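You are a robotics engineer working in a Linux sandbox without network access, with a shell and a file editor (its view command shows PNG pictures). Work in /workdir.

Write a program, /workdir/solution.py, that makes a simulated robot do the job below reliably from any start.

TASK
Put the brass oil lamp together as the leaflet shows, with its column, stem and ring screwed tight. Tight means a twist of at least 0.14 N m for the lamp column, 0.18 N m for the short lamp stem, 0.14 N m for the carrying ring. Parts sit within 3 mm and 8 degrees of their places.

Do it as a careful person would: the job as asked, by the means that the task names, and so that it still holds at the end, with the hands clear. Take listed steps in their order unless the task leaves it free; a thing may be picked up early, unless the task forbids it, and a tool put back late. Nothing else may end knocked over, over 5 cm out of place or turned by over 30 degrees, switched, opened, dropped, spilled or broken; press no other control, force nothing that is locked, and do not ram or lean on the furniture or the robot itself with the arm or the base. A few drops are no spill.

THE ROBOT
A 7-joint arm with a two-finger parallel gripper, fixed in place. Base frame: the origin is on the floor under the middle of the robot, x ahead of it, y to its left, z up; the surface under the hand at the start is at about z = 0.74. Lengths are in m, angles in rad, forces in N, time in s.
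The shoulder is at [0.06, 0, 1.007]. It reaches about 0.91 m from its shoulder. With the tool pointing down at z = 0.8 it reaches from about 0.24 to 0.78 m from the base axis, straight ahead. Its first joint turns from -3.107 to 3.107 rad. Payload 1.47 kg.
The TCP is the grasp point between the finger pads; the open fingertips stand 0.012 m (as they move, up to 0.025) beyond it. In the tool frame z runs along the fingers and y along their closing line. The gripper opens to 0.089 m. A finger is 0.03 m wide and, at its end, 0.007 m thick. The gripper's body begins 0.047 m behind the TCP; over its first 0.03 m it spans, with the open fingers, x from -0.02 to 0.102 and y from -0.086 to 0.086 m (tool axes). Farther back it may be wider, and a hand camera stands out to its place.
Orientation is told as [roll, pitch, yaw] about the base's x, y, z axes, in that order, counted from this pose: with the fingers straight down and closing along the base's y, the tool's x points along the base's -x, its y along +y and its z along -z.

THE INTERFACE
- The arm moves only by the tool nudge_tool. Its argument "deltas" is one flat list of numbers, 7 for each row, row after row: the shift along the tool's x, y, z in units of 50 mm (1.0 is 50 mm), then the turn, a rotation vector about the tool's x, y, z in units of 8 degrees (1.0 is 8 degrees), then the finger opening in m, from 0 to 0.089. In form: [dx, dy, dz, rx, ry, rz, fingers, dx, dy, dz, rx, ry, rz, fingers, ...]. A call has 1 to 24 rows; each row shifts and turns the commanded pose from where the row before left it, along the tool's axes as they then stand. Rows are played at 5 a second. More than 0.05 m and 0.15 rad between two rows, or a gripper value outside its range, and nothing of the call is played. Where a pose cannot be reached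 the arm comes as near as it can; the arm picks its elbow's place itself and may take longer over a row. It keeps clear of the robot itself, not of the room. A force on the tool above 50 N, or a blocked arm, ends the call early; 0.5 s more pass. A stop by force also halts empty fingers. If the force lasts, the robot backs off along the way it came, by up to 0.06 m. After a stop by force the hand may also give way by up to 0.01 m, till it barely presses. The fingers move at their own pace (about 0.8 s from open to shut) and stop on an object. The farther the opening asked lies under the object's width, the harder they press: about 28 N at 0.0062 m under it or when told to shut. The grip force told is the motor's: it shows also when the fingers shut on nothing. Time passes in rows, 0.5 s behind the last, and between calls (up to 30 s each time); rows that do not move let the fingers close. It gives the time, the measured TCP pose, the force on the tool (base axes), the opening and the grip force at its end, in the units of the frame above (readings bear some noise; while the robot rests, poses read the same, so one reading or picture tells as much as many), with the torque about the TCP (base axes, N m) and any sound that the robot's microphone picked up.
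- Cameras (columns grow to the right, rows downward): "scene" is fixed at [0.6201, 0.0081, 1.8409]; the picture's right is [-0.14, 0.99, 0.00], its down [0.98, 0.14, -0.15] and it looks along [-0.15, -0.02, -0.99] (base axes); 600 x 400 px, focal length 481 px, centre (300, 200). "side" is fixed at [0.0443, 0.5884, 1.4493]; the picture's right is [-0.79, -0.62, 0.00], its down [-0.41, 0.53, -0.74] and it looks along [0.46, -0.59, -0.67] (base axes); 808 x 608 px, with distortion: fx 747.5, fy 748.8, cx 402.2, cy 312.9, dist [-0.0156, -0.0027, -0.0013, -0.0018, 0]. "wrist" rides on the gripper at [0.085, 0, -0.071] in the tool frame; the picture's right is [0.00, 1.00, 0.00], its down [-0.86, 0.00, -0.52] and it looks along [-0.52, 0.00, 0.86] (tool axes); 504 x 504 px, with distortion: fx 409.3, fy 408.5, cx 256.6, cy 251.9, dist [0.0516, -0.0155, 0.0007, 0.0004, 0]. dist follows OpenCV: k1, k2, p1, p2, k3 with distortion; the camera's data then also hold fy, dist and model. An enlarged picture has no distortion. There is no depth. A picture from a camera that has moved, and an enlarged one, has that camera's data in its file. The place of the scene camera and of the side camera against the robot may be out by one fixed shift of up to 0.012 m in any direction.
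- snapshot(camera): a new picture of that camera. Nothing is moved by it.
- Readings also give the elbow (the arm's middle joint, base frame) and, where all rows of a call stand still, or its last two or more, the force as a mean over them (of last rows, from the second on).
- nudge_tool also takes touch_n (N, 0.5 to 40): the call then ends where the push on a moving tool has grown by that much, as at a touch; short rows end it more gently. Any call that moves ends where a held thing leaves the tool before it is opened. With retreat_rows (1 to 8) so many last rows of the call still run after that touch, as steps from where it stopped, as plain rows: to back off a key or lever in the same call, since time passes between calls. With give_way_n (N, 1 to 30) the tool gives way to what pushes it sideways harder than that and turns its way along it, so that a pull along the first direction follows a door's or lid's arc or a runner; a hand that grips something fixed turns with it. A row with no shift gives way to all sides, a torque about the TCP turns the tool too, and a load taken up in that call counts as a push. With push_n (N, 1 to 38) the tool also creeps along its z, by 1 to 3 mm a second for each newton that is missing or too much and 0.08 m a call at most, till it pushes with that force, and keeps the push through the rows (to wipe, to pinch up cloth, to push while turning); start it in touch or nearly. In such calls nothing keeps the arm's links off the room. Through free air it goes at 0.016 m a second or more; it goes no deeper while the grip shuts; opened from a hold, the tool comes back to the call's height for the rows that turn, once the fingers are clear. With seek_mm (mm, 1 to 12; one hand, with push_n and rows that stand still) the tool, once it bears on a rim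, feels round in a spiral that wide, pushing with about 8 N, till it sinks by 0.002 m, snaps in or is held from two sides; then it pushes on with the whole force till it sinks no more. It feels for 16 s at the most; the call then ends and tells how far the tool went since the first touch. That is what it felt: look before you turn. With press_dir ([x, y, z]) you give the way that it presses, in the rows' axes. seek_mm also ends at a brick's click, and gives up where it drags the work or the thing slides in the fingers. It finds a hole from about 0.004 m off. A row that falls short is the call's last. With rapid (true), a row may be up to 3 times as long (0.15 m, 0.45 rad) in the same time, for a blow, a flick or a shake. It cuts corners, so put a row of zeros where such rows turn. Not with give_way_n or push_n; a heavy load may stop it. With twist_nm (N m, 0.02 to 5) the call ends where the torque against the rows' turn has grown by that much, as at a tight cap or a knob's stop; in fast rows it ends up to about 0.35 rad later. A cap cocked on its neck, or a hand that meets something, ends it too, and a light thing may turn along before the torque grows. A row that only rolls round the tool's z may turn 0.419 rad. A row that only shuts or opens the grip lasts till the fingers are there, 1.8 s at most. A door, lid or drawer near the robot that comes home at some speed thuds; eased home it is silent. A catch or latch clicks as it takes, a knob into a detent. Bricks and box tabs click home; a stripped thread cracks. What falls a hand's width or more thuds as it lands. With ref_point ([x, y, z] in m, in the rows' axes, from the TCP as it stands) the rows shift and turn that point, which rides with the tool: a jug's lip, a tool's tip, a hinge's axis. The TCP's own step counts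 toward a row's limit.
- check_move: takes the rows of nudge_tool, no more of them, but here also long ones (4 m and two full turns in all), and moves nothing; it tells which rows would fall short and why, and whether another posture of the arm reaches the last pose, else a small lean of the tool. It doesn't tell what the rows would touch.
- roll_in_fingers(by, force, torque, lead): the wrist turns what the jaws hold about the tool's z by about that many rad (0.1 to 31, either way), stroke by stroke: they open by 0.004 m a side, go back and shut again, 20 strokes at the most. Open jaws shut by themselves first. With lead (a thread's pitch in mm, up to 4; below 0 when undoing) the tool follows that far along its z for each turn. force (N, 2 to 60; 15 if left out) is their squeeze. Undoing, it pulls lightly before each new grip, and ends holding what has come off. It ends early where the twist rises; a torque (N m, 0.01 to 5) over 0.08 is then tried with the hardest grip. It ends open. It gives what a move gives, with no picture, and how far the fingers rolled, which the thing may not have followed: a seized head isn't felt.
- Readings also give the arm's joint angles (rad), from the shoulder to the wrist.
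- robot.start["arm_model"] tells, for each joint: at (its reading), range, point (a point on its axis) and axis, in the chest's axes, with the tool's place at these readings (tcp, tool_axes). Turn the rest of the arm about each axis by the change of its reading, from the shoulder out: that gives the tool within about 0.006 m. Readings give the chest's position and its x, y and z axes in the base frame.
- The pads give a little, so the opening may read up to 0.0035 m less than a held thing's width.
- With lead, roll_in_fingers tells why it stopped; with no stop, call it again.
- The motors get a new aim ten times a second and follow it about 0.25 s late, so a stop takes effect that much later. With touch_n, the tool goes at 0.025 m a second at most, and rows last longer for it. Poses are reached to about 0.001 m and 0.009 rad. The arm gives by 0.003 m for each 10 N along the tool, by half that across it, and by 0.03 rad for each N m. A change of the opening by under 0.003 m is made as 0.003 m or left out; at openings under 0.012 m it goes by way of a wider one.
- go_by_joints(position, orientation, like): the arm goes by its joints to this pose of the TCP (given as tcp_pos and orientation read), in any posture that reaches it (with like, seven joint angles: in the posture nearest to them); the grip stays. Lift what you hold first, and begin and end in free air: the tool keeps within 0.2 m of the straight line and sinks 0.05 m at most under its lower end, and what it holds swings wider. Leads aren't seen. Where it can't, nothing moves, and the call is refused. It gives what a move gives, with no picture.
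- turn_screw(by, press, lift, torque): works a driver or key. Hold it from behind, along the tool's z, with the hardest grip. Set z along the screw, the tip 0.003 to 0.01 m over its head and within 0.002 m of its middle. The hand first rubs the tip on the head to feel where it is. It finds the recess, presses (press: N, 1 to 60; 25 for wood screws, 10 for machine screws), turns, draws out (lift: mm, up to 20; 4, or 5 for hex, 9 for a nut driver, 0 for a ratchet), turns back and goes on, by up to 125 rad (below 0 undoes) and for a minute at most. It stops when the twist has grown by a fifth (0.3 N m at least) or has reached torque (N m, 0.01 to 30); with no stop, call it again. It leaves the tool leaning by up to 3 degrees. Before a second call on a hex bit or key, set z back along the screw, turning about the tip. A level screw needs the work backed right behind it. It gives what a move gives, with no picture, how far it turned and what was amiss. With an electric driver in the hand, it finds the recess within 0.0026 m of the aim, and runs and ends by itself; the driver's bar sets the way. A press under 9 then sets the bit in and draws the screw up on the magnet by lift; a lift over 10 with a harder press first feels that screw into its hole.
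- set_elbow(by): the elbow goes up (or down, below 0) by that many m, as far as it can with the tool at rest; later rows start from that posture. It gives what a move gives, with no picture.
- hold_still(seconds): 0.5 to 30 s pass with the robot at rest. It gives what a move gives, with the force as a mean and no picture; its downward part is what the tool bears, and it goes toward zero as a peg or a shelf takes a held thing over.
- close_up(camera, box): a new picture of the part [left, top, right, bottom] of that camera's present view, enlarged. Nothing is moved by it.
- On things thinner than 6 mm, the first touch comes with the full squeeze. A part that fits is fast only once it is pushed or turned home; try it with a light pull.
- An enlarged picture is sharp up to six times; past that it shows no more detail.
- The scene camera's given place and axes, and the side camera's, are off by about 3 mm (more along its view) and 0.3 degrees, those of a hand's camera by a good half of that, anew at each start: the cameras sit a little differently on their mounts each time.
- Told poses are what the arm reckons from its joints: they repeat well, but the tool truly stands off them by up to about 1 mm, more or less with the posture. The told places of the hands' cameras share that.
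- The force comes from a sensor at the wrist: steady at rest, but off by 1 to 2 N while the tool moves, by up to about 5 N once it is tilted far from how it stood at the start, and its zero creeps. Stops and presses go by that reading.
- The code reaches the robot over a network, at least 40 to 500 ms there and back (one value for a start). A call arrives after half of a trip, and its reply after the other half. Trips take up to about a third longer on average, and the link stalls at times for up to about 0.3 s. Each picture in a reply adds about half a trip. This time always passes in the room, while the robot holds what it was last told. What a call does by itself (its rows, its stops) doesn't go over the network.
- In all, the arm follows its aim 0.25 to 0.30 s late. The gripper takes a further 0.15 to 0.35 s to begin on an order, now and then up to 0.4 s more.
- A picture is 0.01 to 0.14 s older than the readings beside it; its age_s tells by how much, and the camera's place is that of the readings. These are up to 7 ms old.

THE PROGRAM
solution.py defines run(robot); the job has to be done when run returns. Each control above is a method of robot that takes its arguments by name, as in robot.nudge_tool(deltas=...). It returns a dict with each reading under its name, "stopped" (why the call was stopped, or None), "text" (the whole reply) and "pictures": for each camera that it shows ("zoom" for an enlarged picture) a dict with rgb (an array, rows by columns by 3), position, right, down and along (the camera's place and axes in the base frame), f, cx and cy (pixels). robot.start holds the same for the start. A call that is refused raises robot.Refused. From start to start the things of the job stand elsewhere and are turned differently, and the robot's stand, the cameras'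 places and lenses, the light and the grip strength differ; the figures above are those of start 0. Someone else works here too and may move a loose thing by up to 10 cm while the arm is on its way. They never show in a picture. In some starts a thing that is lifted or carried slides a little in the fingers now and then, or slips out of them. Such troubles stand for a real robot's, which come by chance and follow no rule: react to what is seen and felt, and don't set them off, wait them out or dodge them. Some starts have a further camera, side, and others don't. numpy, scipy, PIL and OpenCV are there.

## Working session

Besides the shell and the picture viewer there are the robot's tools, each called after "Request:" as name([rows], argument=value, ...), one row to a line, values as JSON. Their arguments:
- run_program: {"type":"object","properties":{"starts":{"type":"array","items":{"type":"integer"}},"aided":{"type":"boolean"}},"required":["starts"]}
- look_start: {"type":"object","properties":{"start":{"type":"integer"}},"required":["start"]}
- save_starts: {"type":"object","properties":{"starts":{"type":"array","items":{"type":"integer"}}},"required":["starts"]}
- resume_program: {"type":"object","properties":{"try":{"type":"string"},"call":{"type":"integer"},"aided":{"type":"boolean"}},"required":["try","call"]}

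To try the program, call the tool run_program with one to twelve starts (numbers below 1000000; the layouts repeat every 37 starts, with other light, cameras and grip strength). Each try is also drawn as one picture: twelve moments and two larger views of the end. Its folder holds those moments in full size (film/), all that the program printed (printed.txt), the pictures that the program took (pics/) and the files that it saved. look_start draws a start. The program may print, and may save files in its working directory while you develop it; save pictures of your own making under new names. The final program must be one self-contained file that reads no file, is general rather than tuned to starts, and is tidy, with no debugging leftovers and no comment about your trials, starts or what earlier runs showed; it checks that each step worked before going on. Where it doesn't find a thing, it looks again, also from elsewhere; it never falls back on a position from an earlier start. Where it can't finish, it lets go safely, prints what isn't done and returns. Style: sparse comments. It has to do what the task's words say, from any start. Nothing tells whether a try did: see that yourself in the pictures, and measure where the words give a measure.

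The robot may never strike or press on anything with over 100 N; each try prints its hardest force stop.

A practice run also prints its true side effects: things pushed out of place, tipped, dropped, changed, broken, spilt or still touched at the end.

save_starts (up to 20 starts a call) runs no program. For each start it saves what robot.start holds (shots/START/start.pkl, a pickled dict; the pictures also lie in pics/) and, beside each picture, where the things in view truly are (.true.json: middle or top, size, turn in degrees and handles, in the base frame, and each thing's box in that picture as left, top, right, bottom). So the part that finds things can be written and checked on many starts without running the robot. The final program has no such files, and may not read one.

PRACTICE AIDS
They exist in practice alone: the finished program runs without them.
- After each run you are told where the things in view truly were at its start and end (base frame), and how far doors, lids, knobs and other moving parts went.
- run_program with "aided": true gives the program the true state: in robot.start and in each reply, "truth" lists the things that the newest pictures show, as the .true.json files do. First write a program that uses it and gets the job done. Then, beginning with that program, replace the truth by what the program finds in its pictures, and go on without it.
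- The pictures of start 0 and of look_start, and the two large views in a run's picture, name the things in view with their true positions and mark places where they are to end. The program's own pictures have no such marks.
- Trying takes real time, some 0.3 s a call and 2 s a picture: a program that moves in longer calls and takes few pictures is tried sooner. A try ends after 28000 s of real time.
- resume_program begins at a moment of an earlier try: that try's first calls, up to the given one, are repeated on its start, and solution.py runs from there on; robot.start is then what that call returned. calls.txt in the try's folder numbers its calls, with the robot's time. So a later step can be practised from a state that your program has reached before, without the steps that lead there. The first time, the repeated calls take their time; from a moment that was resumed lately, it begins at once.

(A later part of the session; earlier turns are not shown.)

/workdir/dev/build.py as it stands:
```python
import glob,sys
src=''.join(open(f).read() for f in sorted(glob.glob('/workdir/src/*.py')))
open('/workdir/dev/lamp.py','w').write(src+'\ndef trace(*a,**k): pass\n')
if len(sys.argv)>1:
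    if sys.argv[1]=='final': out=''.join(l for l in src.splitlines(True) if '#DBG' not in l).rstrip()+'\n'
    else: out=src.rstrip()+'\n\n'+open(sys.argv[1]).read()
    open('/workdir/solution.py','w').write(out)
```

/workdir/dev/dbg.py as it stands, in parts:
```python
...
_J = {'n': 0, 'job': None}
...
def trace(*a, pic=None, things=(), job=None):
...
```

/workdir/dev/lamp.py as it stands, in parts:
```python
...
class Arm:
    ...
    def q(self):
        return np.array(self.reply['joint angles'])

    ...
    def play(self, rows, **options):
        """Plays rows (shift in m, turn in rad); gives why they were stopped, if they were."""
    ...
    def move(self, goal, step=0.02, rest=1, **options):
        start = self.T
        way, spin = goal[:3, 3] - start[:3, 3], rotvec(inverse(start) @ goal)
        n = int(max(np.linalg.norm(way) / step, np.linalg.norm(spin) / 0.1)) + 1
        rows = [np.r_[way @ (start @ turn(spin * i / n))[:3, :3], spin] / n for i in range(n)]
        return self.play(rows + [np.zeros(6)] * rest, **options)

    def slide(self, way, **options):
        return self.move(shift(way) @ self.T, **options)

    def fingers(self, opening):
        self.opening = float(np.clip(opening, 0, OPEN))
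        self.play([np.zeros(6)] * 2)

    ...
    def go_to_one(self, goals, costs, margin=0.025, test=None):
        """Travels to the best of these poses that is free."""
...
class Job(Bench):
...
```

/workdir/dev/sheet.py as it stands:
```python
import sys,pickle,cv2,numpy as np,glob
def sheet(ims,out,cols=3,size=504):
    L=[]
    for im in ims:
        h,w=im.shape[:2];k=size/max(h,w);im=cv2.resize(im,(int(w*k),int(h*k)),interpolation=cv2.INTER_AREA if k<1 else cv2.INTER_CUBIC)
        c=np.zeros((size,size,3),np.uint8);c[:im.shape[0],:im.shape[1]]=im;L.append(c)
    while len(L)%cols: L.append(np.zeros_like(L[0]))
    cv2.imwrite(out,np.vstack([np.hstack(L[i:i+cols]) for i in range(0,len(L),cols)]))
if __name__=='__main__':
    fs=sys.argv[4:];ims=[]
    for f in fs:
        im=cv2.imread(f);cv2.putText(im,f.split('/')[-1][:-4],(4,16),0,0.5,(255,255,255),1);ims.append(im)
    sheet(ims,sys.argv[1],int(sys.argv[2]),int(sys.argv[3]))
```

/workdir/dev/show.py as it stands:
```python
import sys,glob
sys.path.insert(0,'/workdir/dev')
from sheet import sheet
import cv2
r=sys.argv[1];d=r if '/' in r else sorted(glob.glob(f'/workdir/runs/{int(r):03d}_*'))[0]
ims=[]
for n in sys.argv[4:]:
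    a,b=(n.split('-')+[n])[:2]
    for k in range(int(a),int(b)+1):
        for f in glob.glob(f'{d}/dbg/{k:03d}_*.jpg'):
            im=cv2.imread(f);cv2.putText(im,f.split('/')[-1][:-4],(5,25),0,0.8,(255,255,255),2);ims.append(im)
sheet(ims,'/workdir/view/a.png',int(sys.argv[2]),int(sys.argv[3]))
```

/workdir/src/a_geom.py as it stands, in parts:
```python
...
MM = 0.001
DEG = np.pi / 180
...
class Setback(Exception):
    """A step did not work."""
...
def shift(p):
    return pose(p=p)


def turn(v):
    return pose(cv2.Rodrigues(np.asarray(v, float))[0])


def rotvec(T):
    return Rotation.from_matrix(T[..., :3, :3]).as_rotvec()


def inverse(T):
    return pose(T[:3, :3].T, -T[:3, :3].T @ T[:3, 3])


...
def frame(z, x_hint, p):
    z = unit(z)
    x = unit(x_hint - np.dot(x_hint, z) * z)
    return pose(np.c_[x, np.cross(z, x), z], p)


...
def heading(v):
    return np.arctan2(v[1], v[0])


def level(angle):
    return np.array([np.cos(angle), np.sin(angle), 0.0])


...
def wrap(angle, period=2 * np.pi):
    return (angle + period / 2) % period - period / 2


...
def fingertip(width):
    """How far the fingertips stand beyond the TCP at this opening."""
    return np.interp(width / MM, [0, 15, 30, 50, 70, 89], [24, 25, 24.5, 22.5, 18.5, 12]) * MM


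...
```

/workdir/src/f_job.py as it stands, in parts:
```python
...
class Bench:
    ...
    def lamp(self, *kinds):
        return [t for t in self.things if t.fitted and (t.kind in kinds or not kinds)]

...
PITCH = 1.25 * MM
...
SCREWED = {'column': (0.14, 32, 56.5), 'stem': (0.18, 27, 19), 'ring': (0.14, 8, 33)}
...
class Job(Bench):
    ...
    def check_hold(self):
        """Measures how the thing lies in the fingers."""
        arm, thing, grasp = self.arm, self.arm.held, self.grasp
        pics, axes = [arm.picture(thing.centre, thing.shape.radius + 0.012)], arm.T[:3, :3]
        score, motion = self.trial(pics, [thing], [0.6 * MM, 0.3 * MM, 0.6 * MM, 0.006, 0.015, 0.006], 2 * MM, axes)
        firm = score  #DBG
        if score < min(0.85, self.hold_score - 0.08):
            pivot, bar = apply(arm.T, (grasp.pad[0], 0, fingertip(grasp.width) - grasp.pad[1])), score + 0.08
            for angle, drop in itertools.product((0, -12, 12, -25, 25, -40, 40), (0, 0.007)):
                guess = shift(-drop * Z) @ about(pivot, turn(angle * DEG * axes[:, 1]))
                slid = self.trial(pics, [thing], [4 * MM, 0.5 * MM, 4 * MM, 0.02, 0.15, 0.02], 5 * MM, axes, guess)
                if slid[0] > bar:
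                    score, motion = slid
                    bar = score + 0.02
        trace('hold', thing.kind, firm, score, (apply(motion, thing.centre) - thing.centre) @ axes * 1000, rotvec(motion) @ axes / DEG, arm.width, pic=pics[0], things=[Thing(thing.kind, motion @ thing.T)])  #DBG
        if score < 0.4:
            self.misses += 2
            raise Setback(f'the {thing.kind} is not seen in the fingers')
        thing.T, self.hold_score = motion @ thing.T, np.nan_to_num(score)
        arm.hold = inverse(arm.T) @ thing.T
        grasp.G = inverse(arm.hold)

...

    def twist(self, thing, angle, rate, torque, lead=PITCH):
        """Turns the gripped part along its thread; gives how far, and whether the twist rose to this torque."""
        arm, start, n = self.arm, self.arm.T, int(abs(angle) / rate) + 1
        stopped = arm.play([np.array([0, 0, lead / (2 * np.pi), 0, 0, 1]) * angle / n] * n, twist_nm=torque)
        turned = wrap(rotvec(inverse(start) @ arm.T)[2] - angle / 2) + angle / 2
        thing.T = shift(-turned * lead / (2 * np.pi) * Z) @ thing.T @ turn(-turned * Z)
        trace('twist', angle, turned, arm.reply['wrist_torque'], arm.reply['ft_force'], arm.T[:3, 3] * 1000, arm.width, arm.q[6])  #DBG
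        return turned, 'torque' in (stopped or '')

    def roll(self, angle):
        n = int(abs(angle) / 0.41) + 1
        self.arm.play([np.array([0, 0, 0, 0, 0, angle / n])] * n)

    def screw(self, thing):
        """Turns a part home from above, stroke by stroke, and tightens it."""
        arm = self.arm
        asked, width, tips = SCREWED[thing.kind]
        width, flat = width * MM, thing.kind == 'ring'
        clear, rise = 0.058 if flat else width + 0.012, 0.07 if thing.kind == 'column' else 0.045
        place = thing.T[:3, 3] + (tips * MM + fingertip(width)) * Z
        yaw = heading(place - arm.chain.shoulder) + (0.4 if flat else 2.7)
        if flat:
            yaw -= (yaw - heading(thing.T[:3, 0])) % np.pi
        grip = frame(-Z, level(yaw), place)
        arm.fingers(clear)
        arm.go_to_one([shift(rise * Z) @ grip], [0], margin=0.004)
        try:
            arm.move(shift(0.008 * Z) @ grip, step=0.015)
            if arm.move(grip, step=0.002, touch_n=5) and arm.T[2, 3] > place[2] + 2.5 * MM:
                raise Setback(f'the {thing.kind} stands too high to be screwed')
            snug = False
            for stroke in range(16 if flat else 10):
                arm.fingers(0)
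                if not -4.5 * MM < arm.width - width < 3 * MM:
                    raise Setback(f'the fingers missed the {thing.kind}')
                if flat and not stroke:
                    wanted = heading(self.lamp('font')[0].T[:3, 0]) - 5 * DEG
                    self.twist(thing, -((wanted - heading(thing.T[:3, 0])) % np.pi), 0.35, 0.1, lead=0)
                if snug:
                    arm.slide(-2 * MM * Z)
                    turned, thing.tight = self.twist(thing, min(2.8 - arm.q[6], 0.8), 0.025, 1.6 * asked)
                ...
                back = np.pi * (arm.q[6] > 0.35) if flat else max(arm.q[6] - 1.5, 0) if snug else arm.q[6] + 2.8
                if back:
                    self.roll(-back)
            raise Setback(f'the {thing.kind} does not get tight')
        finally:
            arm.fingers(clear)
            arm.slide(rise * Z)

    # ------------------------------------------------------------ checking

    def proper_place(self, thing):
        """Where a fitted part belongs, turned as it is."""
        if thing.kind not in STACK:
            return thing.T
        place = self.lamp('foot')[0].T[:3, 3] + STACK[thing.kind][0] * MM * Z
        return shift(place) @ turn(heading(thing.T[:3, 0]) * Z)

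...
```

Request:
run_program(starts=[0])

```text
start 0: the program ran to its end; ended at 408 s after 262 calls; force stops 0; side effects: none; picture: runs/020_start0/film.png
truly, at the start (base frame, m): lamp foot middle [0.471, -0.073, 0.762], turned -82.0 degrees; four-beaked oil font middle [0.404, 0.13, 0.758], turned 153.0 degrees; wick holder middle [0.425, 0.27, 0.758], turned -57.0 degrees; wick holder middle [0.636, -0.009, 0.758], turned 161.0 degrees; wick holder middle [0.62, 0.044, 0.758], turned 42.0 degrees; wick holder middle [0.595, -0.015, 0.758], turned -99.0 degrees; font lid middle [0.452, 0.348, 0.75], turned -162.0 degrees; lamp shade middle [0.455, -0.234, 0.793], turned -62.0 degrees; lamp shade middle [0.497, -0.313, 0.793], turned -62.0 degrees; lamp column middle [0.629, -0.176, 0.755], turned 49.0 degrees; short lamp stem middle [0.588, -0.454, 0.754], turned -133.0 degrees; carrying ring middle [0.342, -0.364, 0.748], turned 68.0 degrees; wick block middle [0.59, 0.23, 0.749], turned -90.0 degrees; leaflet middle [0.849, 0.042, 0.873], turned -91.0 degrees; shade block middle [0.476, -0.273, 0.751], turned -62.0 degrees; peg board middle [0.621, -0.302, 0.751], turned -82.0 degrees
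truly, at the end (base frame, m): lamp foot middle [0.472, -0.073, 0.762], turned -82.0 degrees; four-beaked oil font middle [0.404, 0.13, 0.758], turned 153.0 degrees; wick holder middle [0.425, 0.27, 0.758], turned -57.0 degrees; wick holder middle [0.636, -0.009, 0.758], turned 161.0 degrees; wick holder middle [0.62, 0.044, 0.758], turned 42.0 degrees; wick holder middle [0.595, -0.015, 0.758], turned -99.0 degrees; font lid middle [0.452, 0.348, 0.75], turned -162.0 degrees; lamp shade middle [0.455, -0.234, 0.793], turned -62.0 degrees; lamp shade middle [0.497, -0.313, 0.793], turned -62.0 degrees; lamp column middle [0.472, -0.073, 0.837], turned -131.0 degrees; short lamp stem middle [0.588, -0.454, 0.754], turned -133.0 degrees; carrying ring middle [0.342, -0.364, 0.748], turned 68.0 degrees; shade block middle [0.476, -0.273, 0.751], turned -62.0 degrees; peg board middle [0.621, -0.302, 0.751], turned -82.0 degrees; wick block middle [0.59, 0.23, 0.749], turned -90.0 degrees; leaflet middle [0.849, 0.042, 0.873], turned -91.0 degrees
 0. 0.] 
 332.7 c202 SETBACK the column stands too high to be screwed 
 332.7 c202 -- 
 337.5 c206 stopped: stopped in row 3: the force on the tool changed by as much as was asked; the commanded pos [-0.5  0.2  0.8] [-0.01 -0.02 -0.01] 
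 340.1 c208 SETBACK the column stands too high to be screwed 
 340.1 c208 -- 
 345.1 c212 stopped: stopped in row 3: the force on the tool changed by as much as was asked; the commanded pos [-0.2  0.   0.1] [ 0.   -0.04  0.  ] 
 347.7 c214 SETBACK the column stands too high to be screwed 
 347.7 c214 -- 
 352.4 c218 stopped: stopped in row 2: the force on the tool changed by as much as was asked; the commanded pos [-0.2 -0.1  0.2] [ 0.02 -0.04 -0.01] 
 355.0 c220 SETBACK the column stands too high to be screwed 
 355.0 c220 -- 
 359.9 c224 stopped: stopped in row 3: the force on the tool changed by as much as was asked; the commanded pos [-0.6  0.   0.6] [ 0.   -0.05 -0.01] 
 362.5 c226 SETBACK the column stands too high to be screwed 
 362.5 c226 -- 
 367.6 c230 stopped: stopped in row 4: the force on the tool changed by as much as was asked; the commanded pos [-0.2 -0.1  0.1] [ 0.02 -0.03 -0.01] 
 370.1 c232 SETBACK the column stands too high to be screwed 
 370.1 c232 -- 
 375.1 c236 stopped: stopped in row 2: the force on the tool changed by as much as was asked; the commanded pos [ 0.  -0.2  0.4] [ 0.03 -0.01  0.  ] 
 377.7 c238 SETBACK the column stands too high to be screwed 
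 377.7 c238 -- 
 382.6 c242 stopped: stopped in row 3: the force on the tool changed by as much as was asked; the commanded pos [-0.1 -0.2  0.3] [ 0.04 -0.02 -0.01] 
 385.3 c244 SETBACK the column stands too high to be screwed 
 385.3 c244 -- 
 390.3 c248 stopped: stopped in row 3: the force on the tool changed by as much as was asked; the commanded pos [-0.1 -0.3  0.2] [ 0.05 -0.03 -0.01] 
 392.9 c250 SETBACK the column stands too high to be screwed 
 392.9 c250 -- 
 397.9 c254 stopped: stopped in row 3: the force on the tool changed by as much as was asked; the commanded pos [ 0.  -0.2  0.3] [ 0.04 -0.01 -0.01] 
 400.5 c256 SETBACK the column stands too high to be screwed 
 400.5 c256 -- 
 405.3 c260 stopped: stopped in row 3: the force on the tool changed by as much as was asked; the commanded pos [-0.3 -0.3  0.2] [ 0.05 -0.05 -0.01] 
 407.9 c262 SETBACK the column stands too high to be screwed 
Not done: column, font, lid, stem, ring, wick holder, wick holder, wick holder, wick holder, shade, shade; the column stands too high to be screwed.
```

```bash
cd /workdir/runs/020_start0; cut -c1-230 printed.txt | head -42; sed -n 55,70p calls.txt; cd /workdir; python3 dev/show.py 20 4 450 4-11
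```

```text
   0.0 c0 -- 
  13.6 c17 survey; missing [] #1
  22.5 c22 locate foot 0.9831 [ 0.471 -0.073  0.764] 0.05766 #2
  47.4 c34 lens 0.9778 [0.983 0.986 0.986 0.974 0.977 0.965] [-0.055  0.519  1.014] [ 0.053  0.11  -0.114] [ 0.471 -0.073  0.74 ] [-0.004  0.009 -0.   ] [-1.124 -0.672  0.915] 
  47.4 c34 -- 
  50.2 c37 locate column 0.9222 [ 0.629 -0.177  0.757] 92.6 #3
  50.2 c37 plan column 2.096 13 
  54.7 c40 pick column 0.7998 [-0.017  0.09  -0.397] lean 22.75 [0.004 0.011] 0.035 [-0.351  0.916  0.04   1.077  0.047  1.536  0.197] #4
  60.0 c43 shut 0.0337 27.8 [ 0.   0.  -0.1] [ 0.655 -0.239 -0.762] 
  61.8 c45 hold column 0.7484 0.8373 [-0.531 -0.266  2.945] [-0.266 -2.386 -0.434] 0.0337 #5
  61.8 c45 -- 
  68.7 c50 hold column 0.7692 0.7692 [ 0.34   0.002 -1.102] [0.021 0.935 0.122] 0.0337 #6
  70.3 c53 hold column 0.9187 0.9187 [ 0.517  0.054 -1.991] [0.046 1.47  0.123] 0.0337 #7
  70.3 c53 target 0.9761 [0.018 0.206 0.728] [0. 0. 0.] [ 0.393  0.747 -0.141  1.717 -0.677  1.714  2.627] #8
  75.7 c56 stopped: stopped in row 11: the force on the tool changed by as much as was asked; the commanded po [ 0.6 -0.1 -4.7] [0.05 0.04 0.01] 
  75.7 c56 sink 0.01275 0.09839 [ 0.6 -0.1 -4.7] [0.05 0.04 0.01] 
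  78.9 c58 -- 
 100.4 c66 twist 5.498 5.498 [ 0.07  0.02 -0.04] [-1.  -0.1  2.7] [471.8 -72.9 855.9] 0.0316 2.8 
 111.6 c70 twist 5.605 5.608 [0.04 0.   0.02] [-0.7 -0.2  3.2] [471.9 -73.1 854. ] 0.032 2.803 
 122.0 c74 twist 5.603 5.606 [0.03 0.02 0.03] [-0.5 -0.1  3.1] [471.9 -73.1 852.7] 0.032 2.805 
 133.6 c78 twist 5.6 5.601 [0.02 0.05 0.02] [-2.7  0.2  7.2] [472.  -72.8 852.6] 0.032 2.796 
 144.8 c82 twist 5.598 5.6 [0.08 0.12 0.03] [-3.1  0.5  9.7] [472.2 -72.9 852.6] 0.0316 2.798 
 156.8 c86 twist 5.594 5.588 [ 0.09 -0.31  0.02] [-3.2  0.8 10.7] [473.  -72.7 852.8] 0.0316 2.78 
 168.0 c90 twist 5.584 5.58 [ 0.11 -0.03  0.02] [-6.4  1.  15.8] [472.8 -72.9 852.5] 0.0316 2.786 
 180.8 c94 twist 5.58 5.577 [ 0.09 -0.83 -0.02] [-10.    1.3  20.4] [473.6 -72.8 852.8] 0.0316 2.779 
 193.1 c98 twist 5.577 5.573 [0.1  0.32 0.03] [-6.8  1.4 21.1] [473.7 -72.9 852.5] 0.0316 2.777 
 205.1 c102 twist 5.582 5.578 [ 0.01 -0.77  0.01] [-18.7   2.   30.5] [473.9 -72.8 852.6] 0.0316 2.78 
 213.5 c106 SETBACK the column does not get tight 
 213.5 c106 -- 
 218.4 c110 stopped: stopped in row 3: the force on the tool changed by as much as was asked; the commanded pos [-0.6 -0.1  0.6] [ 0.03 -0.07  0.  ] 
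 221.0 c112 SETBACK the column stands too high to be screwed 
 221.0 c112 -- 
 225.8 c116 stopped: stopped in row 3: the force on the tool changed by as much as was asked; the commanded pos [-0.3 -0.3  0.4] [ 0.05 -0.05  0.  ] 
 228.4 c118 SETBACK the column stands too high to be screwed 
 228.4 c118 -- 
 233.1 c122 stopped: stopped in row 3: the force on the tool changed by as much as was asked; the commanded pos [-0.6  0.1  1.1] [ 0.   -0.03  0.  ] 
 235.7 c124 SETBACK the column stands too high to be screwed 
 235.7 c124 -- 
 240.7 c128 stopped: stopped in row 4: the force on the tool changed by as much as was asked; the commanded pos [-0.3 -0.1  0.5] [ 0.03 -0.04  0.  ] 
 243.2 c130 SETBACK the column stands too high to be screwed 
 243.2 c130 -- 
 248.2 c134 stopped: stopped in row 3: the force on the tool changed by as much as was asked; the commanded pos [-0.2 -0.2  0.6] [ 0.03 -0.01 -0.01] 
55 72.8 s nudge_tool
56 75.7 s nudge_tool
57 77.1 s nudge_tool
58 78.9 s nudge_tool
59 80.3 s nudge_tool
60 81.4 s go_by_joints
61 88.1 s go_by_joints
62 90.0 s go_by_joints
63 91.8 s nudge_tool
64 93.4 s nudge_tool
65 95.0 s nudge_tool
66 100.4 s nudge_tool
67 101.8 s nudge_tool
68 105.2 s nudge_tool
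69 106.8 s nudge_tool
70 111.6 s nudge_tool
```

View /workdir/view/a.png

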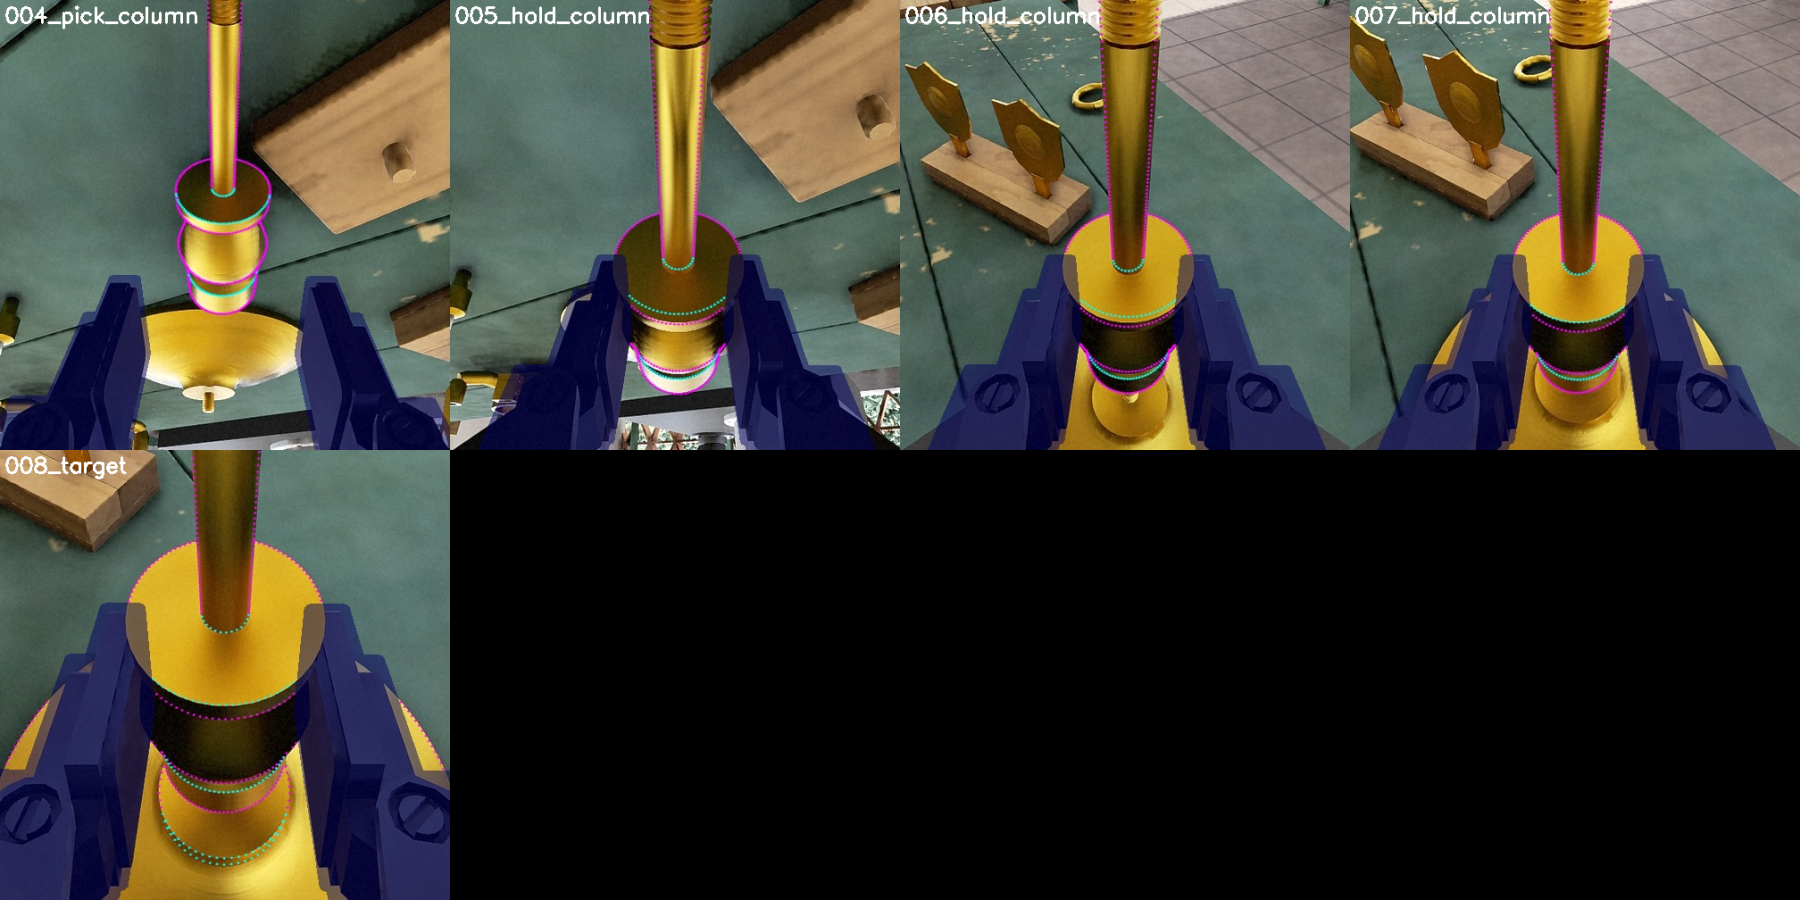

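```bash
cd /workdir; cat > /tmp/x1.py <<'E'

_tw = Job.twist
def _show(self, tag):
    r = self.arm.robot.snapshot(camera='wrist')
    for x in r['truth']['things'] if isinstance(r['truth'], dict) else r['truth']:
        if x['name'] in ('lamp column', 'lamp foot'): print('   ', tag, {k: v for k, v in x.items() if k not in ('box', 'name', 'size')})
def _twist(self, thing, *a, **k):
    _show(self, 'before')
    out = _tw(self, thing, *a, **k)
    _show(self, 'after ')
    _J['k'] = _J.get('k', 0) + 1
    if _J['k'] > 4: raise SystemExit
    return out
Job.twist = _twist
E
cat dev/dbg.py /tmp/x1.py > /tmp/x1_full.py; python3 dev/build.py /tmp/x1_full.py; echo /workdir/runs/020_start0/state_58.pkl > dev/resume.txt; ls runs/020_start0 | head -20
```

```text
calls.txt
dbg
film
film.png
pics
printed.txt
solution.py
state_0.pkl
state_106.pkl
state_112.pkl
state_118.pkl
state_124.pkl
state_130.pkl
state_136.pkl
state_142.pkl
state_148.pkl
state_154.pkl
state_160.pkl
state_166.pkl
state_172.pkl
```

Request:
resume_program(try="020_start0", call=58, aided=true)

```text
start 0: the program crashed; ended at 79 s after 0 calls; force stops 0; side effects: none; picture: runs/021_start0/film.png
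truly, at the start (base frame, m): lamp foot middle [0.471, -0.073, 0.762], turned -82.0 degrees; four-beaked oil font middle [0.404, 0.13, 0.758], turned 153.0 degrees; wick holder middle [0.425, 0.27, 0.758], turned -57.0 degrees; wick holder middle [0.636, -0.009, 0.758], turned 161.0 degrees; wick holder middle [0.62, 0.044, 0.758], turned 42.0 degrees; wick holder middle [0.595, -0.015, 0.758], turned -99.0 degrees; font lid middle [0.452, 0.348, 0.75], turned -162.0 degrees; lamp shade middle [0.455, -0.234, 0.793], turned -62.0 degrees; lamp shade middle [0.497, -0.313, 0.793], turned -62.0 degrees; lamp column middle [0.629, -0.176, 0.755], turned 49.0 degrees; short lamp stem middle [0.588, -0.454, 0.754], turned -133.0 degrees; carrying ring middle [0.342, -0.364, 0.748], turned 68.0 degrees; wick block middle [0.59, 0.23, 0.749], turned -90.0 degrees; leaflet middle [0.849, 0.042, 0.873], turned -91.0 degrees; shade block middle [0.476, -0.273, 0.751], turned -62.0 degrees; peg board middle [0.621, -0.302, 0.751], turned -82.0 degrees
truly, at the end (base frame, m): lamp foot middle [0.472, -0.073, 0.762], turned -82.0 degrees; four-beaked oil font middle [0.404, 0.13, 0.758], turned 153.0 degrees; wick holder middle [0.425, 0.27, 0.758], turned -57.0 degrees; wick holder middle [0.636, -0.009, 0.758], turned 161.0 degrees; wick holder middle [0.62, 0.044, 0.758], turned 42.0 degrees; wick holder middle [0.595, -0.015, 0.758], turned -99.0 degrees; font lid middle [0.452, 0.348, 0.75], turned -162.0 degrees; lamp shade middle [0.455, -0.234, 0.793], turned -62.0 degrees; lamp shade middle [0.497, -0.313, 0.793], turned -62.0 degrees; lamp column middle [0.472, -0.073, 0.839], turned 45.0 degrees; short lamp stem middle [0.588, -0.454, 0.754], turned -133.0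 degrees; carrying ring middle [0.342, -0.364, 0.748], turned 68.0 degrees; shade block middle [0.476, -0.273, 0.751], turned -62.0 degrees; wick block middle [0.59, 0.23, 0.749], turned -90.0 degrees; peg board middle [0.621, -0.302, 0.751], turned -82.0 degrees; leaflet middle [0.849, 0.042, 0.873], turned -91.0 degrees
Traceback (most recent call last):
  File "solution.py", line 1806, in run
    if 'arm_model' in robot.start: return _run(robot)
                                          ~~~~^^^^^^^
  File "solution.py", line 1736, in run
    job = Job(robot)
  File "solution.py", line 1396, in __init__
    super().__init__(robot)
    ~~~~~~~~~~~~~~~~^^^^^^^
  File "solution.py", line 1143, in __init__
    self.arm = Arm(robot, self.things)
               ~~~^^^^^^^^^^^^^^^^^^^^
  File "solution.py", line 777, in __init__
    told = camera_pose(self.cameras['wrist'])
                       ~~~~~~~~~~~~^^^^^^^^^
KeyError: 'wrist'
```

```bash
cd /workdir; sed -i "s/if 'arm_model' in robot.start: return _run(robot)/if robot.start['time_s'] < 0.5: return _run(robot)/" dev/dbg.py; cat dev/dbg.py /tmp/x1.py > /tmp/x1_full.py; python3 dev/build.py /tmp/x1_full.py
```

```text
(no output)
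```

Request:
resume_program(try="020_start0", call=58, aided=true)

```text
start 0: the program ran to its end; ended at 148 s after 36 calls; force stops 0; side effects: none; picture: runs/022_start0/film.png
truly, at the start (base frame, m): lamp foot middle [0.471, -0.073, 0.762], turned -82.0 degrees; four-beaked oil font middle [0.404, 0.13, 0.758], turned 153.0 degrees; wick holder middle [0.425, 0.27, 0.758], turned -57.0 degrees; wick holder middle [0.636, -0.009, 0.758], turned 161.0 degrees; wick holder middle [0.62, 0.044, 0.758], turned 42.0 degrees; wick holder middle [0.595, -0.015, 0.758], turned -99.0 degrees; font lid middle [0.452, 0.348, 0.75], turned -162.0 degrees; lamp shade middle [0.455, -0.234, 0.793], turned -62.0 degrees; lamp shade middle [0.497, -0.313, 0.793], turned -62.0 degrees; lamp column middle [0.629, -0.176, 0.755], turned 49.0 degrees; short lamp stem middle [0.588, -0.454, 0.754], turned -133.0 degrees; carrying ring middle [0.342, -0.364, 0.748], turned 68.0 degrees; wick block middle [0.59, 0.23, 0.749], turned -90.0 degrees; leaflet middle [0.849, 0.042, 0.873], turned -91.0 degrees; shade block middle [0.476, -0.273, 0.751], turned -62.0 degrees; peg board middle [0.621, -0.302, 0.751], turned -82.0 degrees
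truly, at the end (base frame, m): lamp foot middle [0.472, -0.073, 0.762], turned -82.0 degrees; four-beaked oil font middle [0.404, 0.13, 0.758], turned 153.0 degrees; wick holder middle [0.425, 0.27, 0.758], turned -57.0 degrees; wick holder middle [0.636, -0.009, 0.758], turned 161.0 degrees; wick holder middle [0.62, 0.044, 0.758], turned 42.0 degrees; wick holder middle [0.595, -0.015, 0.758], turned -99.0 degrees; font lid middle [0.452, 0.348, 0.75], turned -162.0 degrees; lamp shade middle [0.455, -0.234, 0.793], turned -62.0 degrees; lamp shade middle [0.497, -0.313, 0.793], turned -62.0 degrees; lamp column middle [0.472, -0.073, 0.835], turned 113.0 degrees; short lamp stem middle [0.588, -0.454, 0.754], turned -133.0 degrees; carrying ring middle [0.342, -0.364, 0.748], turned 68.0 degrees; shade block middle [0.476, -0.273, 0.751], turned -62.0 degrees; peg board middle [0.621, -0.302, 0.751], turned -82.0 degrees; wick block middle [0.59, 0.23, 0.749], turned -90.0 degrees; leaflet middle [0.849, 0.042, 0.873], turned -91.0 degrees
 78.9 c58 -- 
    before {'centre': [0.472, -0.073, 0.762], 'yaw': -82.0, 'tilt': 0, 'foot_top_z': [0.74, 0.784]}
    before {'centre': [0.472, -0.073, 0.839], 'yaw': 45.0, 'tilt': 0, 'foot_top_z': [0.776, 0.902]}
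  99.8 c67 twist 5.498 5.497 [0.08 0.06 0.02] [-1.2 -3.2  2.1] [471.8 -73.1 855.7] 0.0316 2.8 
    after  {'centre': [0.472, -0.073, 0.762], 'yaw': -82.0, 'tilt': 0, 'foot_top_z': [0.74, 0.784]}
    after  {'centre': [0.472, -0.073, 0.838], 'yaw': 90.0, 'tilt': 0, 'foot_top_z': [0.775, 0.901]}
    before {'centre': [0.472, -0.073, 0.762], 'yaw': -82.0, 'tilt': 0, 'foot_top_z': [0.74, 0.784]}
    before {'centre': [0.472, -0.073, 0.838], 'yaw': 90.0, 'tilt': 0, 'foot_top_z': [0.775, 0.901]}
 111.2 c73 twist 5.591 5.596 [ 0.07 -0.03  0.02] [ 0.4 -3.1  0. ] [471.8 -73.1 853.9] 0.032 2.801 
    after  {'centre': [0.472, -0.073, 0.762], 'yaw': -82.0, 'tilt': 0, 'foot_top_z': [0.74, 0.784]}
    after  {'centre': [0.472, -0.073, 0.837], 'yaw': 130.0, 'tilt': 0, 'foot_top_z': [0.774, 0.9]}
    before {'centre': [0.472, -0.073, 0.762], 'yaw': -82.0, 'tilt': 0, 'foot_top_z': [0.74, 0.784]}
    before {'centre': [0.472, -0.073, 0.837], 'yaw': 130.0, 'tilt': 0, 'foot_top_z': [0.774, 0.9]}
 122.3 c79 twist 5.593 5.599 [0.05 0.04 0.02] [-3.  -2.9  3.1] [471.6 -73.1 852.5] 0.0316 2.805 
    after  {'centre': [0.472, -0.073, 0.762], 'yaw': -82.0, 'tilt': 0, 'foot_top_z': [0.74, 0.784]}
    after  {'centre': [0.472, -0.073, 0.836], 'yaw': 169.0, 'tilt': 0, 'foot_top_z': [0.773, 0.899]}
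    before {'centre': [0.472, -0.073, 0.762], 'yaw': -82.0, 'tilt': 0, 'foot_top_z': [0.74, 0.784]}
    before {'centre': [0.472, -0.073, 0.836], 'yaw': 79.0, 'tilt': 0, 'foot_top_z': [0.773, 0.899]}
 133.3 c85 twist 5.608 5.607 [0.07 0.05 0.02] [-1.9 -2.1  4.4] [471.8 -73.2 852.1] 0.0313 2.794 
    after  {'centre': [0.472, -0.073, 0.762], 'yaw': -82.0, 'tilt': 0, 'foot_top_z': [0.74, 0.784]}
    after  {'centre': [0.472, -0.073, 0.835], 'yaw': 117.0, 'tilt': 0, 'foot_top_z': [0.772, 0.898]}
    before {'centre': [0.472, -0.073, 0.762], 'yaw': -82.0, 'tilt': 0, 'foot_top_z': [0.74, 0.784]}
    before {'centre': [0.472, -0.073, 0.836], 'yaw': 73.0, 'tilt': 0, 'foot_top_z': [0.773, 0.899]}
 144.9 c91 twist 5.601 5.597 [0.07 0.14 0.03] [-3.1 -1.6  8.1] [472.4 -73.1 852.1] 0.0313 2.794 
    after  {'centre': [0.472, -0.073, 0.762], 'yaw': -82.0, 'tilt': 0, 'foot_top_z': [0.74, 0.784]}
    after  {'centre': [0.472, -0.073, 0.835], 'yaw': 113.0, 'tilt': 0, 'foot_top_z': [0.772, 0.898]}
```

```bash
cd /workdir; cut -c1-250 runs/022_start0/printed.txt | head -50
```

```text
  78.9 c58 -- 
    before {'centre': [0.472, -0.073, 0.762], 'yaw': -82.0, 'tilt': 0, 'foot_top_z': [0.74, 0.784]}
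    before {'centre': [0.472, -0.073, 0.839], 'yaw': 45.0, 'tilt': 0, 'foot_top_z': [0.776, 0.902]}
  99.8 c67 twist 5.498 5.497 [0.08 0.06 0.02] [-1.2 -3.2  2.1] [471.8 -73.1 855.7] 0.0316 2.8 
    after  {'centre': [0.472, -0.073, 0.762], 'yaw': -82.0, 'tilt': 0, 'foot_top_z': [0.74, 0.784]}
    after  {'centre': [0.472, -0.073, 0.838], 'yaw': 90.0, 'tilt': 0, 'foot_top_z': [0.775, 0.901]}
    before {'centre': [0.472, -0.073, 0.762], 'yaw': -82.0, 'tilt': 0, 'foot_top_z': [0.74, 0.784]}
    before {'centre': [0.472, -0.073, 0.838], 'yaw': 90.0, 'tilt': 0, 'foot_top_z': [0.775, 0.901]}
 111.2 c73 twist 5.591 5.596 [ 0.07 -0.03  0.02] [ 0.4 -3.1  0. ] [471.8 -73.1 853.9] 0.032 2.801 
    after  {'centre': [0.472, -0.073, 0.762], 'yaw': -82.0, 'tilt': 0, 'foot_top_z': [0.74, 0.784]}
    after  {'centre': [0.472, -0.073, 0.837], 'yaw': 130.0, 'tilt': 0, 'foot_top_z': [0.774, 0.9]}
    before {'centre': [0.472, -0.073, 0.762], 'yaw': -82.0, 'tilt': 0, 'foot_top_z': [0.74, 0.784]}
    before {'centre': [0.472, -0.073, 0.837], 'yaw': 130.0, 'tilt': 0, 'foot_top_z': [0.774, 0.9]}
 122.3 c79 twist 5.593 5.599 [0.05 0.04 0.02] [-3.  -2.9  3.1] [471.6 -73.1 852.5] 0.0316 2.805 
    after  {'centre': [0.472, -0.073, 0.762], 'yaw': -82.0, 'tilt': 0, 'foot_top_z': [0.74, 0.784]}
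    after  {'centre': [0.472, -0.073, 0.836], 'yaw': 169.0, 'tilt': 0, 'foot_top_z': [0.773, 0.899]}
    before {'centre': [0.472, -0.073, 0.762], 'yaw': -82.0, 'tilt': 0, 'foot_top_z': [0.74, 0.784]}
    before {'centre': [0.472, -0.073, 0.836], 'yaw': 79.0, 'tilt': 0, 'foot_top_z': [0.773, 0.899]}
 133.3 c85 twist 5.608 5.607 [0.07 0.05 0.02] [-1.9 -2.1  4.4] [471.8 -73.2 852.1] 0.0313 2.794 
    after  {'centre': [0.472, -0.073, 0.762], 'yaw': -82.0, 'tilt': 0, 'foot_top_z': [0.74, 0.784]}
    after  {'centre': [0.472, -0.073, 0.835], 'yaw': 117.0, 'tilt': 0, 'foot_top_z': [0.772, 0.898]}
    before {'centre': [0.472, -0.073, 0.762], 'yaw': -82.0, 'tilt': 0, 'foot_top_z': [0.74, 0.784]}
    before {'centre': [0.472, -0.073, 0.836], 'yaw': 73.0, 'tilt': 0, 'foot_top_z': [0.773, 0.899]}
 144.9 c91 twist 5.601 5.597 [0.07 0.14 0.03] [-3.1 -1.6  8.1] [472.4 -73.1 852.1] 0.0313 2.794 
    after  {'centre': [0.472, -0.073, 0.762], 'yaw': -82.0, 'tilt': 0, 'foot_top_z': [0.74, 0.784]}
    after  {'centre': [0.472, -0.073, 0.835], 'yaw': 113.0, 'tilt': 0, 'foot_top_z': [0.772, 0.898]}
```

```bash
cd /workdir; python3 - <<'E'
s=open('src/f_job.py').read()
old=s[s.index('    def twist(self'):s.index('    # ------------------------------------------------------------ checking')]
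new='''    def twist(self, thing, angle, rate, torque, lead=PITCH):
        """Turns the gripped part along its thread; gives whether the twist rose to this torque."""
        arm, start, n = self.arm, self.arm.T, int(abs(angle) / rate) + 1
        stopped = arm.play([np.array([0, 0, lead / (2 * np.pi), 0, 0, 1]) * angle / n] * n, twist_nm=torque)
        turned = wrap(rotvec(inverse(start) @ arm.T)[2] - angle / 2) + angle / 2
        left = thing.T[2, 3] - self.proper_place(thing)[2, 3]
        thing.T = shift(-min(turned * lead / (2 * np.pi), left) * Z) @ thing.T @ turn(-turned * Z)
        trace('twist', angle, turned, arm.reply['wrist_torque'], arm.reply['ft_force'], arm.T[:3, 3] * 1000, arm.width, arm.q[6])  #DBG
        return 'torque' in (stopped or '')

    def screw(self, thing):
        """Turns a part home from above, stroke by stroke, and tightens it."""
        arm = self.arm
        asked, width, tips = SCREWED[thing.kind]
        width, flat = width * MM, thing.kind == 'ring'
        clear, rise = 0.058 if flat else width + 0.012, 0.07 if thing.kind == 'column' else 0.045

        def grip(across, higher=0.0):
            return frame(-Z, across, thing.T[:3, 3] + (tips * MM + fingertip(width) + higher) * Z)

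        yaw = heading(thing.T[:3, 3] - arm.chain.shoulder) + (0.4 if flat else 2.7)
        if flat:
            yaw -= (yaw - heading(thing.T[:3, 0])) % np.pi
        arm.fingers(clear)
        arm.go_to_one([grip(level(yaw), rise)], [0], margin=0.004)
        try:
            arm.move(grip(level(yaw), 0.008), step=0.015)
            if arm.move(grip(level(yaw)), step=0.002, touch_n=5) and arm.T[2, 3] > grip(X, 2.5 * MM)[2, 3]:
                raise Setback(f'the {thing.kind} stands too high to be screwed')
            snug = False
            for stroke in range(16 if flat else 10):
                arm.fingers(0)
                if not -4.5 * MM < arm.width - width < 3 * MM:
                    raise Setback(f'the fingers missed the {thing.kind}')
                if flat and not stroke:
                    wanted = heading(self.lamp('font')[0].T[:3, 0]) - 5 * DEG
                    self.twist(thing, -((wanted - heading(thing.T[:3, 0])) % np.pi), 0.35, 0.1, lead=0)
                if snug:
                    arm.slide(-2 * MM * Z)
                    thing.tight, snug = self.twist(thing, min(2.8 - arm.q[6], 0.8), 0.025, 1.6 * asked), False
                    arm.slide(2 * MM * Z)
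                    if thing.tight:
                        return
                else:
                    snug = self.twist(thing, 2.8 - arm.q[6], 0.35, 0.1)
                if snug:
                    thing.T = shift((arm.T[:3, 3] - thing.T[:3, 3]) * [1, 1, 0]) @ thing.T
                arm.fingers(clear)
                back = np.pi * (arm.q[6] > 0.35) if flat else max(arm.q[6] - 1.5, 0) if snug else arm.q[6] + 2.8
                n = int(back / 0.41) + 1
                arm.play([np.array([0, 0, -3 * MM, 0, 0, 0])] + [np.array([0, 0, 0, 0, 0, -back / n])] * n)
                arm.move(grip(arm.T[:3, 0]), rest=0)
            raise Setback(f'the {thing.kind} does not get tight')
        finally:
            arm.fingers(clear)
            arm.slide(rise * Z)

'''
s=s.replace(old,new)
s=s.replace("""        if score < min(0.85, self.hold_score - 0.08):""","""        if score < min(0.72, self.hold_score - 0.08):""")
open('src/f_job.py','w').write(s)
E
python3 dev/build.py dev/dbg.py
```

```text
(no output)
```

Request:
resume_program(try="020_start0", call=58)

```text
start 0: the program ran to its end; ended at 1001 s after 642 calls; force stops 0; side effects: none; picture: runs/023_start0/film.png
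truly, at the start (base frame, m): lamp foot middle [0.471, -0.073, 0.762], turned -82.0 degrees; four-beaked oil font middle [0.404, 0.13, 0.758], turned 153.0 degrees; wick holder middle [0.425, 0.27, 0.758], turned -57.0 degrees; wick holder middle [0.636, -0.009, 0.758], turned 161.0 degrees; wick holder middle [0.62, 0.044, 0.758], turned 42.0 degrees; wick holder middle [0.595, -0.015, 0.758], turned -99.0 degrees; font lid middle [0.452, 0.348, 0.75], turned -162.0 degrees; lamp shade middle [0.455, -0.234, 0.793], turned -62.0 degrees; lamp shade middle [0.497, -0.313, 0.793], turned -62.0 degrees; lamp column middle [0.629, -0.176, 0.755], turned 49.0 degrees; short lamp stem middle [0.588, -0.454, 0.754], turned -133.0 degrees; carrying ring middle [0.342, -0.364, 0.748], turned 68.0 degrees; wick block middle [0.59, 0.23, 0.749], turned -90.0 degrees; leaflet middle [0.849, 0.042, 0.873], turned -91.0 degrees; shade block middle [0.476, -0.273, 0.751], turned -62.0 degrees; peg board middle [0.621, -0.302, 0.751], turned -82.0 degrees
truly, at the end (base frame, m): lamp foot middle [0.472, -0.073, 0.762], turned -82.0 degrees; four-beaked oil font middle [0.472, -0.073, 0.85], turned 69.0 degrees; wick holder middle [0.439, -0.002, 0.875], turned -167.0 degrees; wick holder middle [0.543, -0.042, 0.875], turned 171.0 degrees; wick holder middle [0.503, -0.144, 0.875], turned 27.0 degrees; wick holder middle [0.4, -0.105, 0.875], turned 175.0 degrees; font lid middle [0.471, -0.073, 0.876], turned 152.0 degrees; lamp shade middle [0.448, -0.135, 0.9], turned -21.0 degrees; lamp shade middle [0.495, -0.011, 0.9], turned 159.0 degrees; lamp column middle [0.472, -0.073, 0.835], turned 47.0 degrees; short lamp stem middle [0.472, -0.073, 0.917], turned -101.0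 degrees; carrying ring middle [0.472, -0.073, 0.969], turned 178.0 degrees; wick block middle [0.59, 0.23, 0.749], turned -90.0 degrees; shade block middle [0.475, -0.273, 0.751], turned -62.0 degrees
08  -0.028] 0.002 #115
 943.9 c654 -- 
 947.0 c658 hold shade 0.9819 0.9819 [-0.019  0.032  0.502] [ 0.046 -0.187 -0.129] 0.002 #116
 948.7 c661 hold shade 0.9053 0.9053 [-0.22   0.014  0.236] [-0.008  0.225  0.064] 0.002 #117
 948.7 c661 target 0.6531 [-0.765 -1.165 -0.149] [ 0.029  0.035 -0.067] [-0.316  0.105 -0.026  1.854  0.016  1.522  0.024] #118
 954.7 c664 sink 0.015 5.927 [-0.5 -0.3 -0.6] [ 0.04 -0.07 -0.02] 
 956.6 c665 stopped: stopped in row 6: the force on the tool changed by as much as was asked; the commanded pos [-0.8 -0.5  0.3] [ 0.1  -0.06 -0.05] 
 956.6 c665 sink 0.007927 2.127 [-0.8 -0.5  0.3] [ 0.1  -0.06 -0.05] 
 957.9 c666 stopped: stopped in row 4: the force on the tool changed by as much as was asked; the commanded pos [-0.5 -0.5  0.4] [ 0.08 -0.07 -0.04] 
 957.9 c666 sink 0.004127 2.127 [-0.5 -0.5  0.4] [ 0.08 -0.07 -0.04] 
 959.2 c667 stopped: stopped in row 4: the force on the tool changed by as much as was asked; the commanded pos [-0.9 -0.3  0.5] [ 0.07 -0.08 -0.04] 
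 959.2 c667 sink 0.004127 2.127 [-0.9 -0.3  0.5] [ 0.07 -0.08 -0.04] 
 962.4 c669 -- 
 963.6 c671 track 0.8396 [-0.889 -0.707  0.   ] 
 963.6 c671 font turned 0.9115 0.1723 0 
 963.6 c672 sits shade 0.9003 [0.656 0.731 2.112] [ 0.049 -0.244  0.147] #119
 963.6 c672 -- 
 966.5 c675 locate shade 0.9645 [ 0.496 -0.314  0.794] 0.115 #120
 966.5 c675 plan shade 1.37 5 
 971.3 c678 pick shade 0.9963 [0.5   0.307 1.003] lean 20.21 [-0.004  0.008] 0.002 [-0.698  0.66  -0.003  1.307  0.133  1.503  0.344] #121
 976.3 c681 shut 0.002 23.9 [-0.3  0.   0.1] [ 0.119  0.182 -0.492] 
 978.1 c683 hold shade 0.979 0.979 [-0.162 -0.093  0.564] [-0.18  -0.059 -0.107] 0.002 #122
 978.1 c683 -- 
 986.3 c688 hold shade 0.9871 0.9871 [-0.158 -0.007  0.333] [-0.084  0.166 -0.042] 0.002 #123
 987.9 c691 hold shade 0.9667 0.9667 [-0.052 -0.025  0.206] [-0.069  0.132  0.115] 0.002 #124
 987.9 c691 target 0.8086 [ 0.464 -0.538  0.77 ] [0.207 0.049 0.084] [ 0.077 -0.368 -0.044  2.489 -0.23   0.717 -2.587] #125
 993.8 c694 sink 0.015 5.703 [ 0.9 -1.7  0.3] [-0.11 -0.19  0.  ] 
 995.9 c695 stopped: stopped in row 7: the force on the tool changed by as much as was asked; the commanded pos [ 0.1 -0.7  0.7] [-0.02 -0.14 -0.01] 
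 995.9 c695 sink 0.007703 1.338 [ 0.1 -0.7  0.7] [-0.02 -0.14 -0.01] 
 999.1 c697 -- 
1000.4 c699 track 0.9196 [ 0.705 -0.461  0.   ] 
1000.4 c699 font turned 0.8921 0.2264 0 
1000.4 c700 sits shade 0.9549 [0.004 0.39  1.354] [-0.357  0.456 -0.301] #126
1000.4 c700 -- 
None
```

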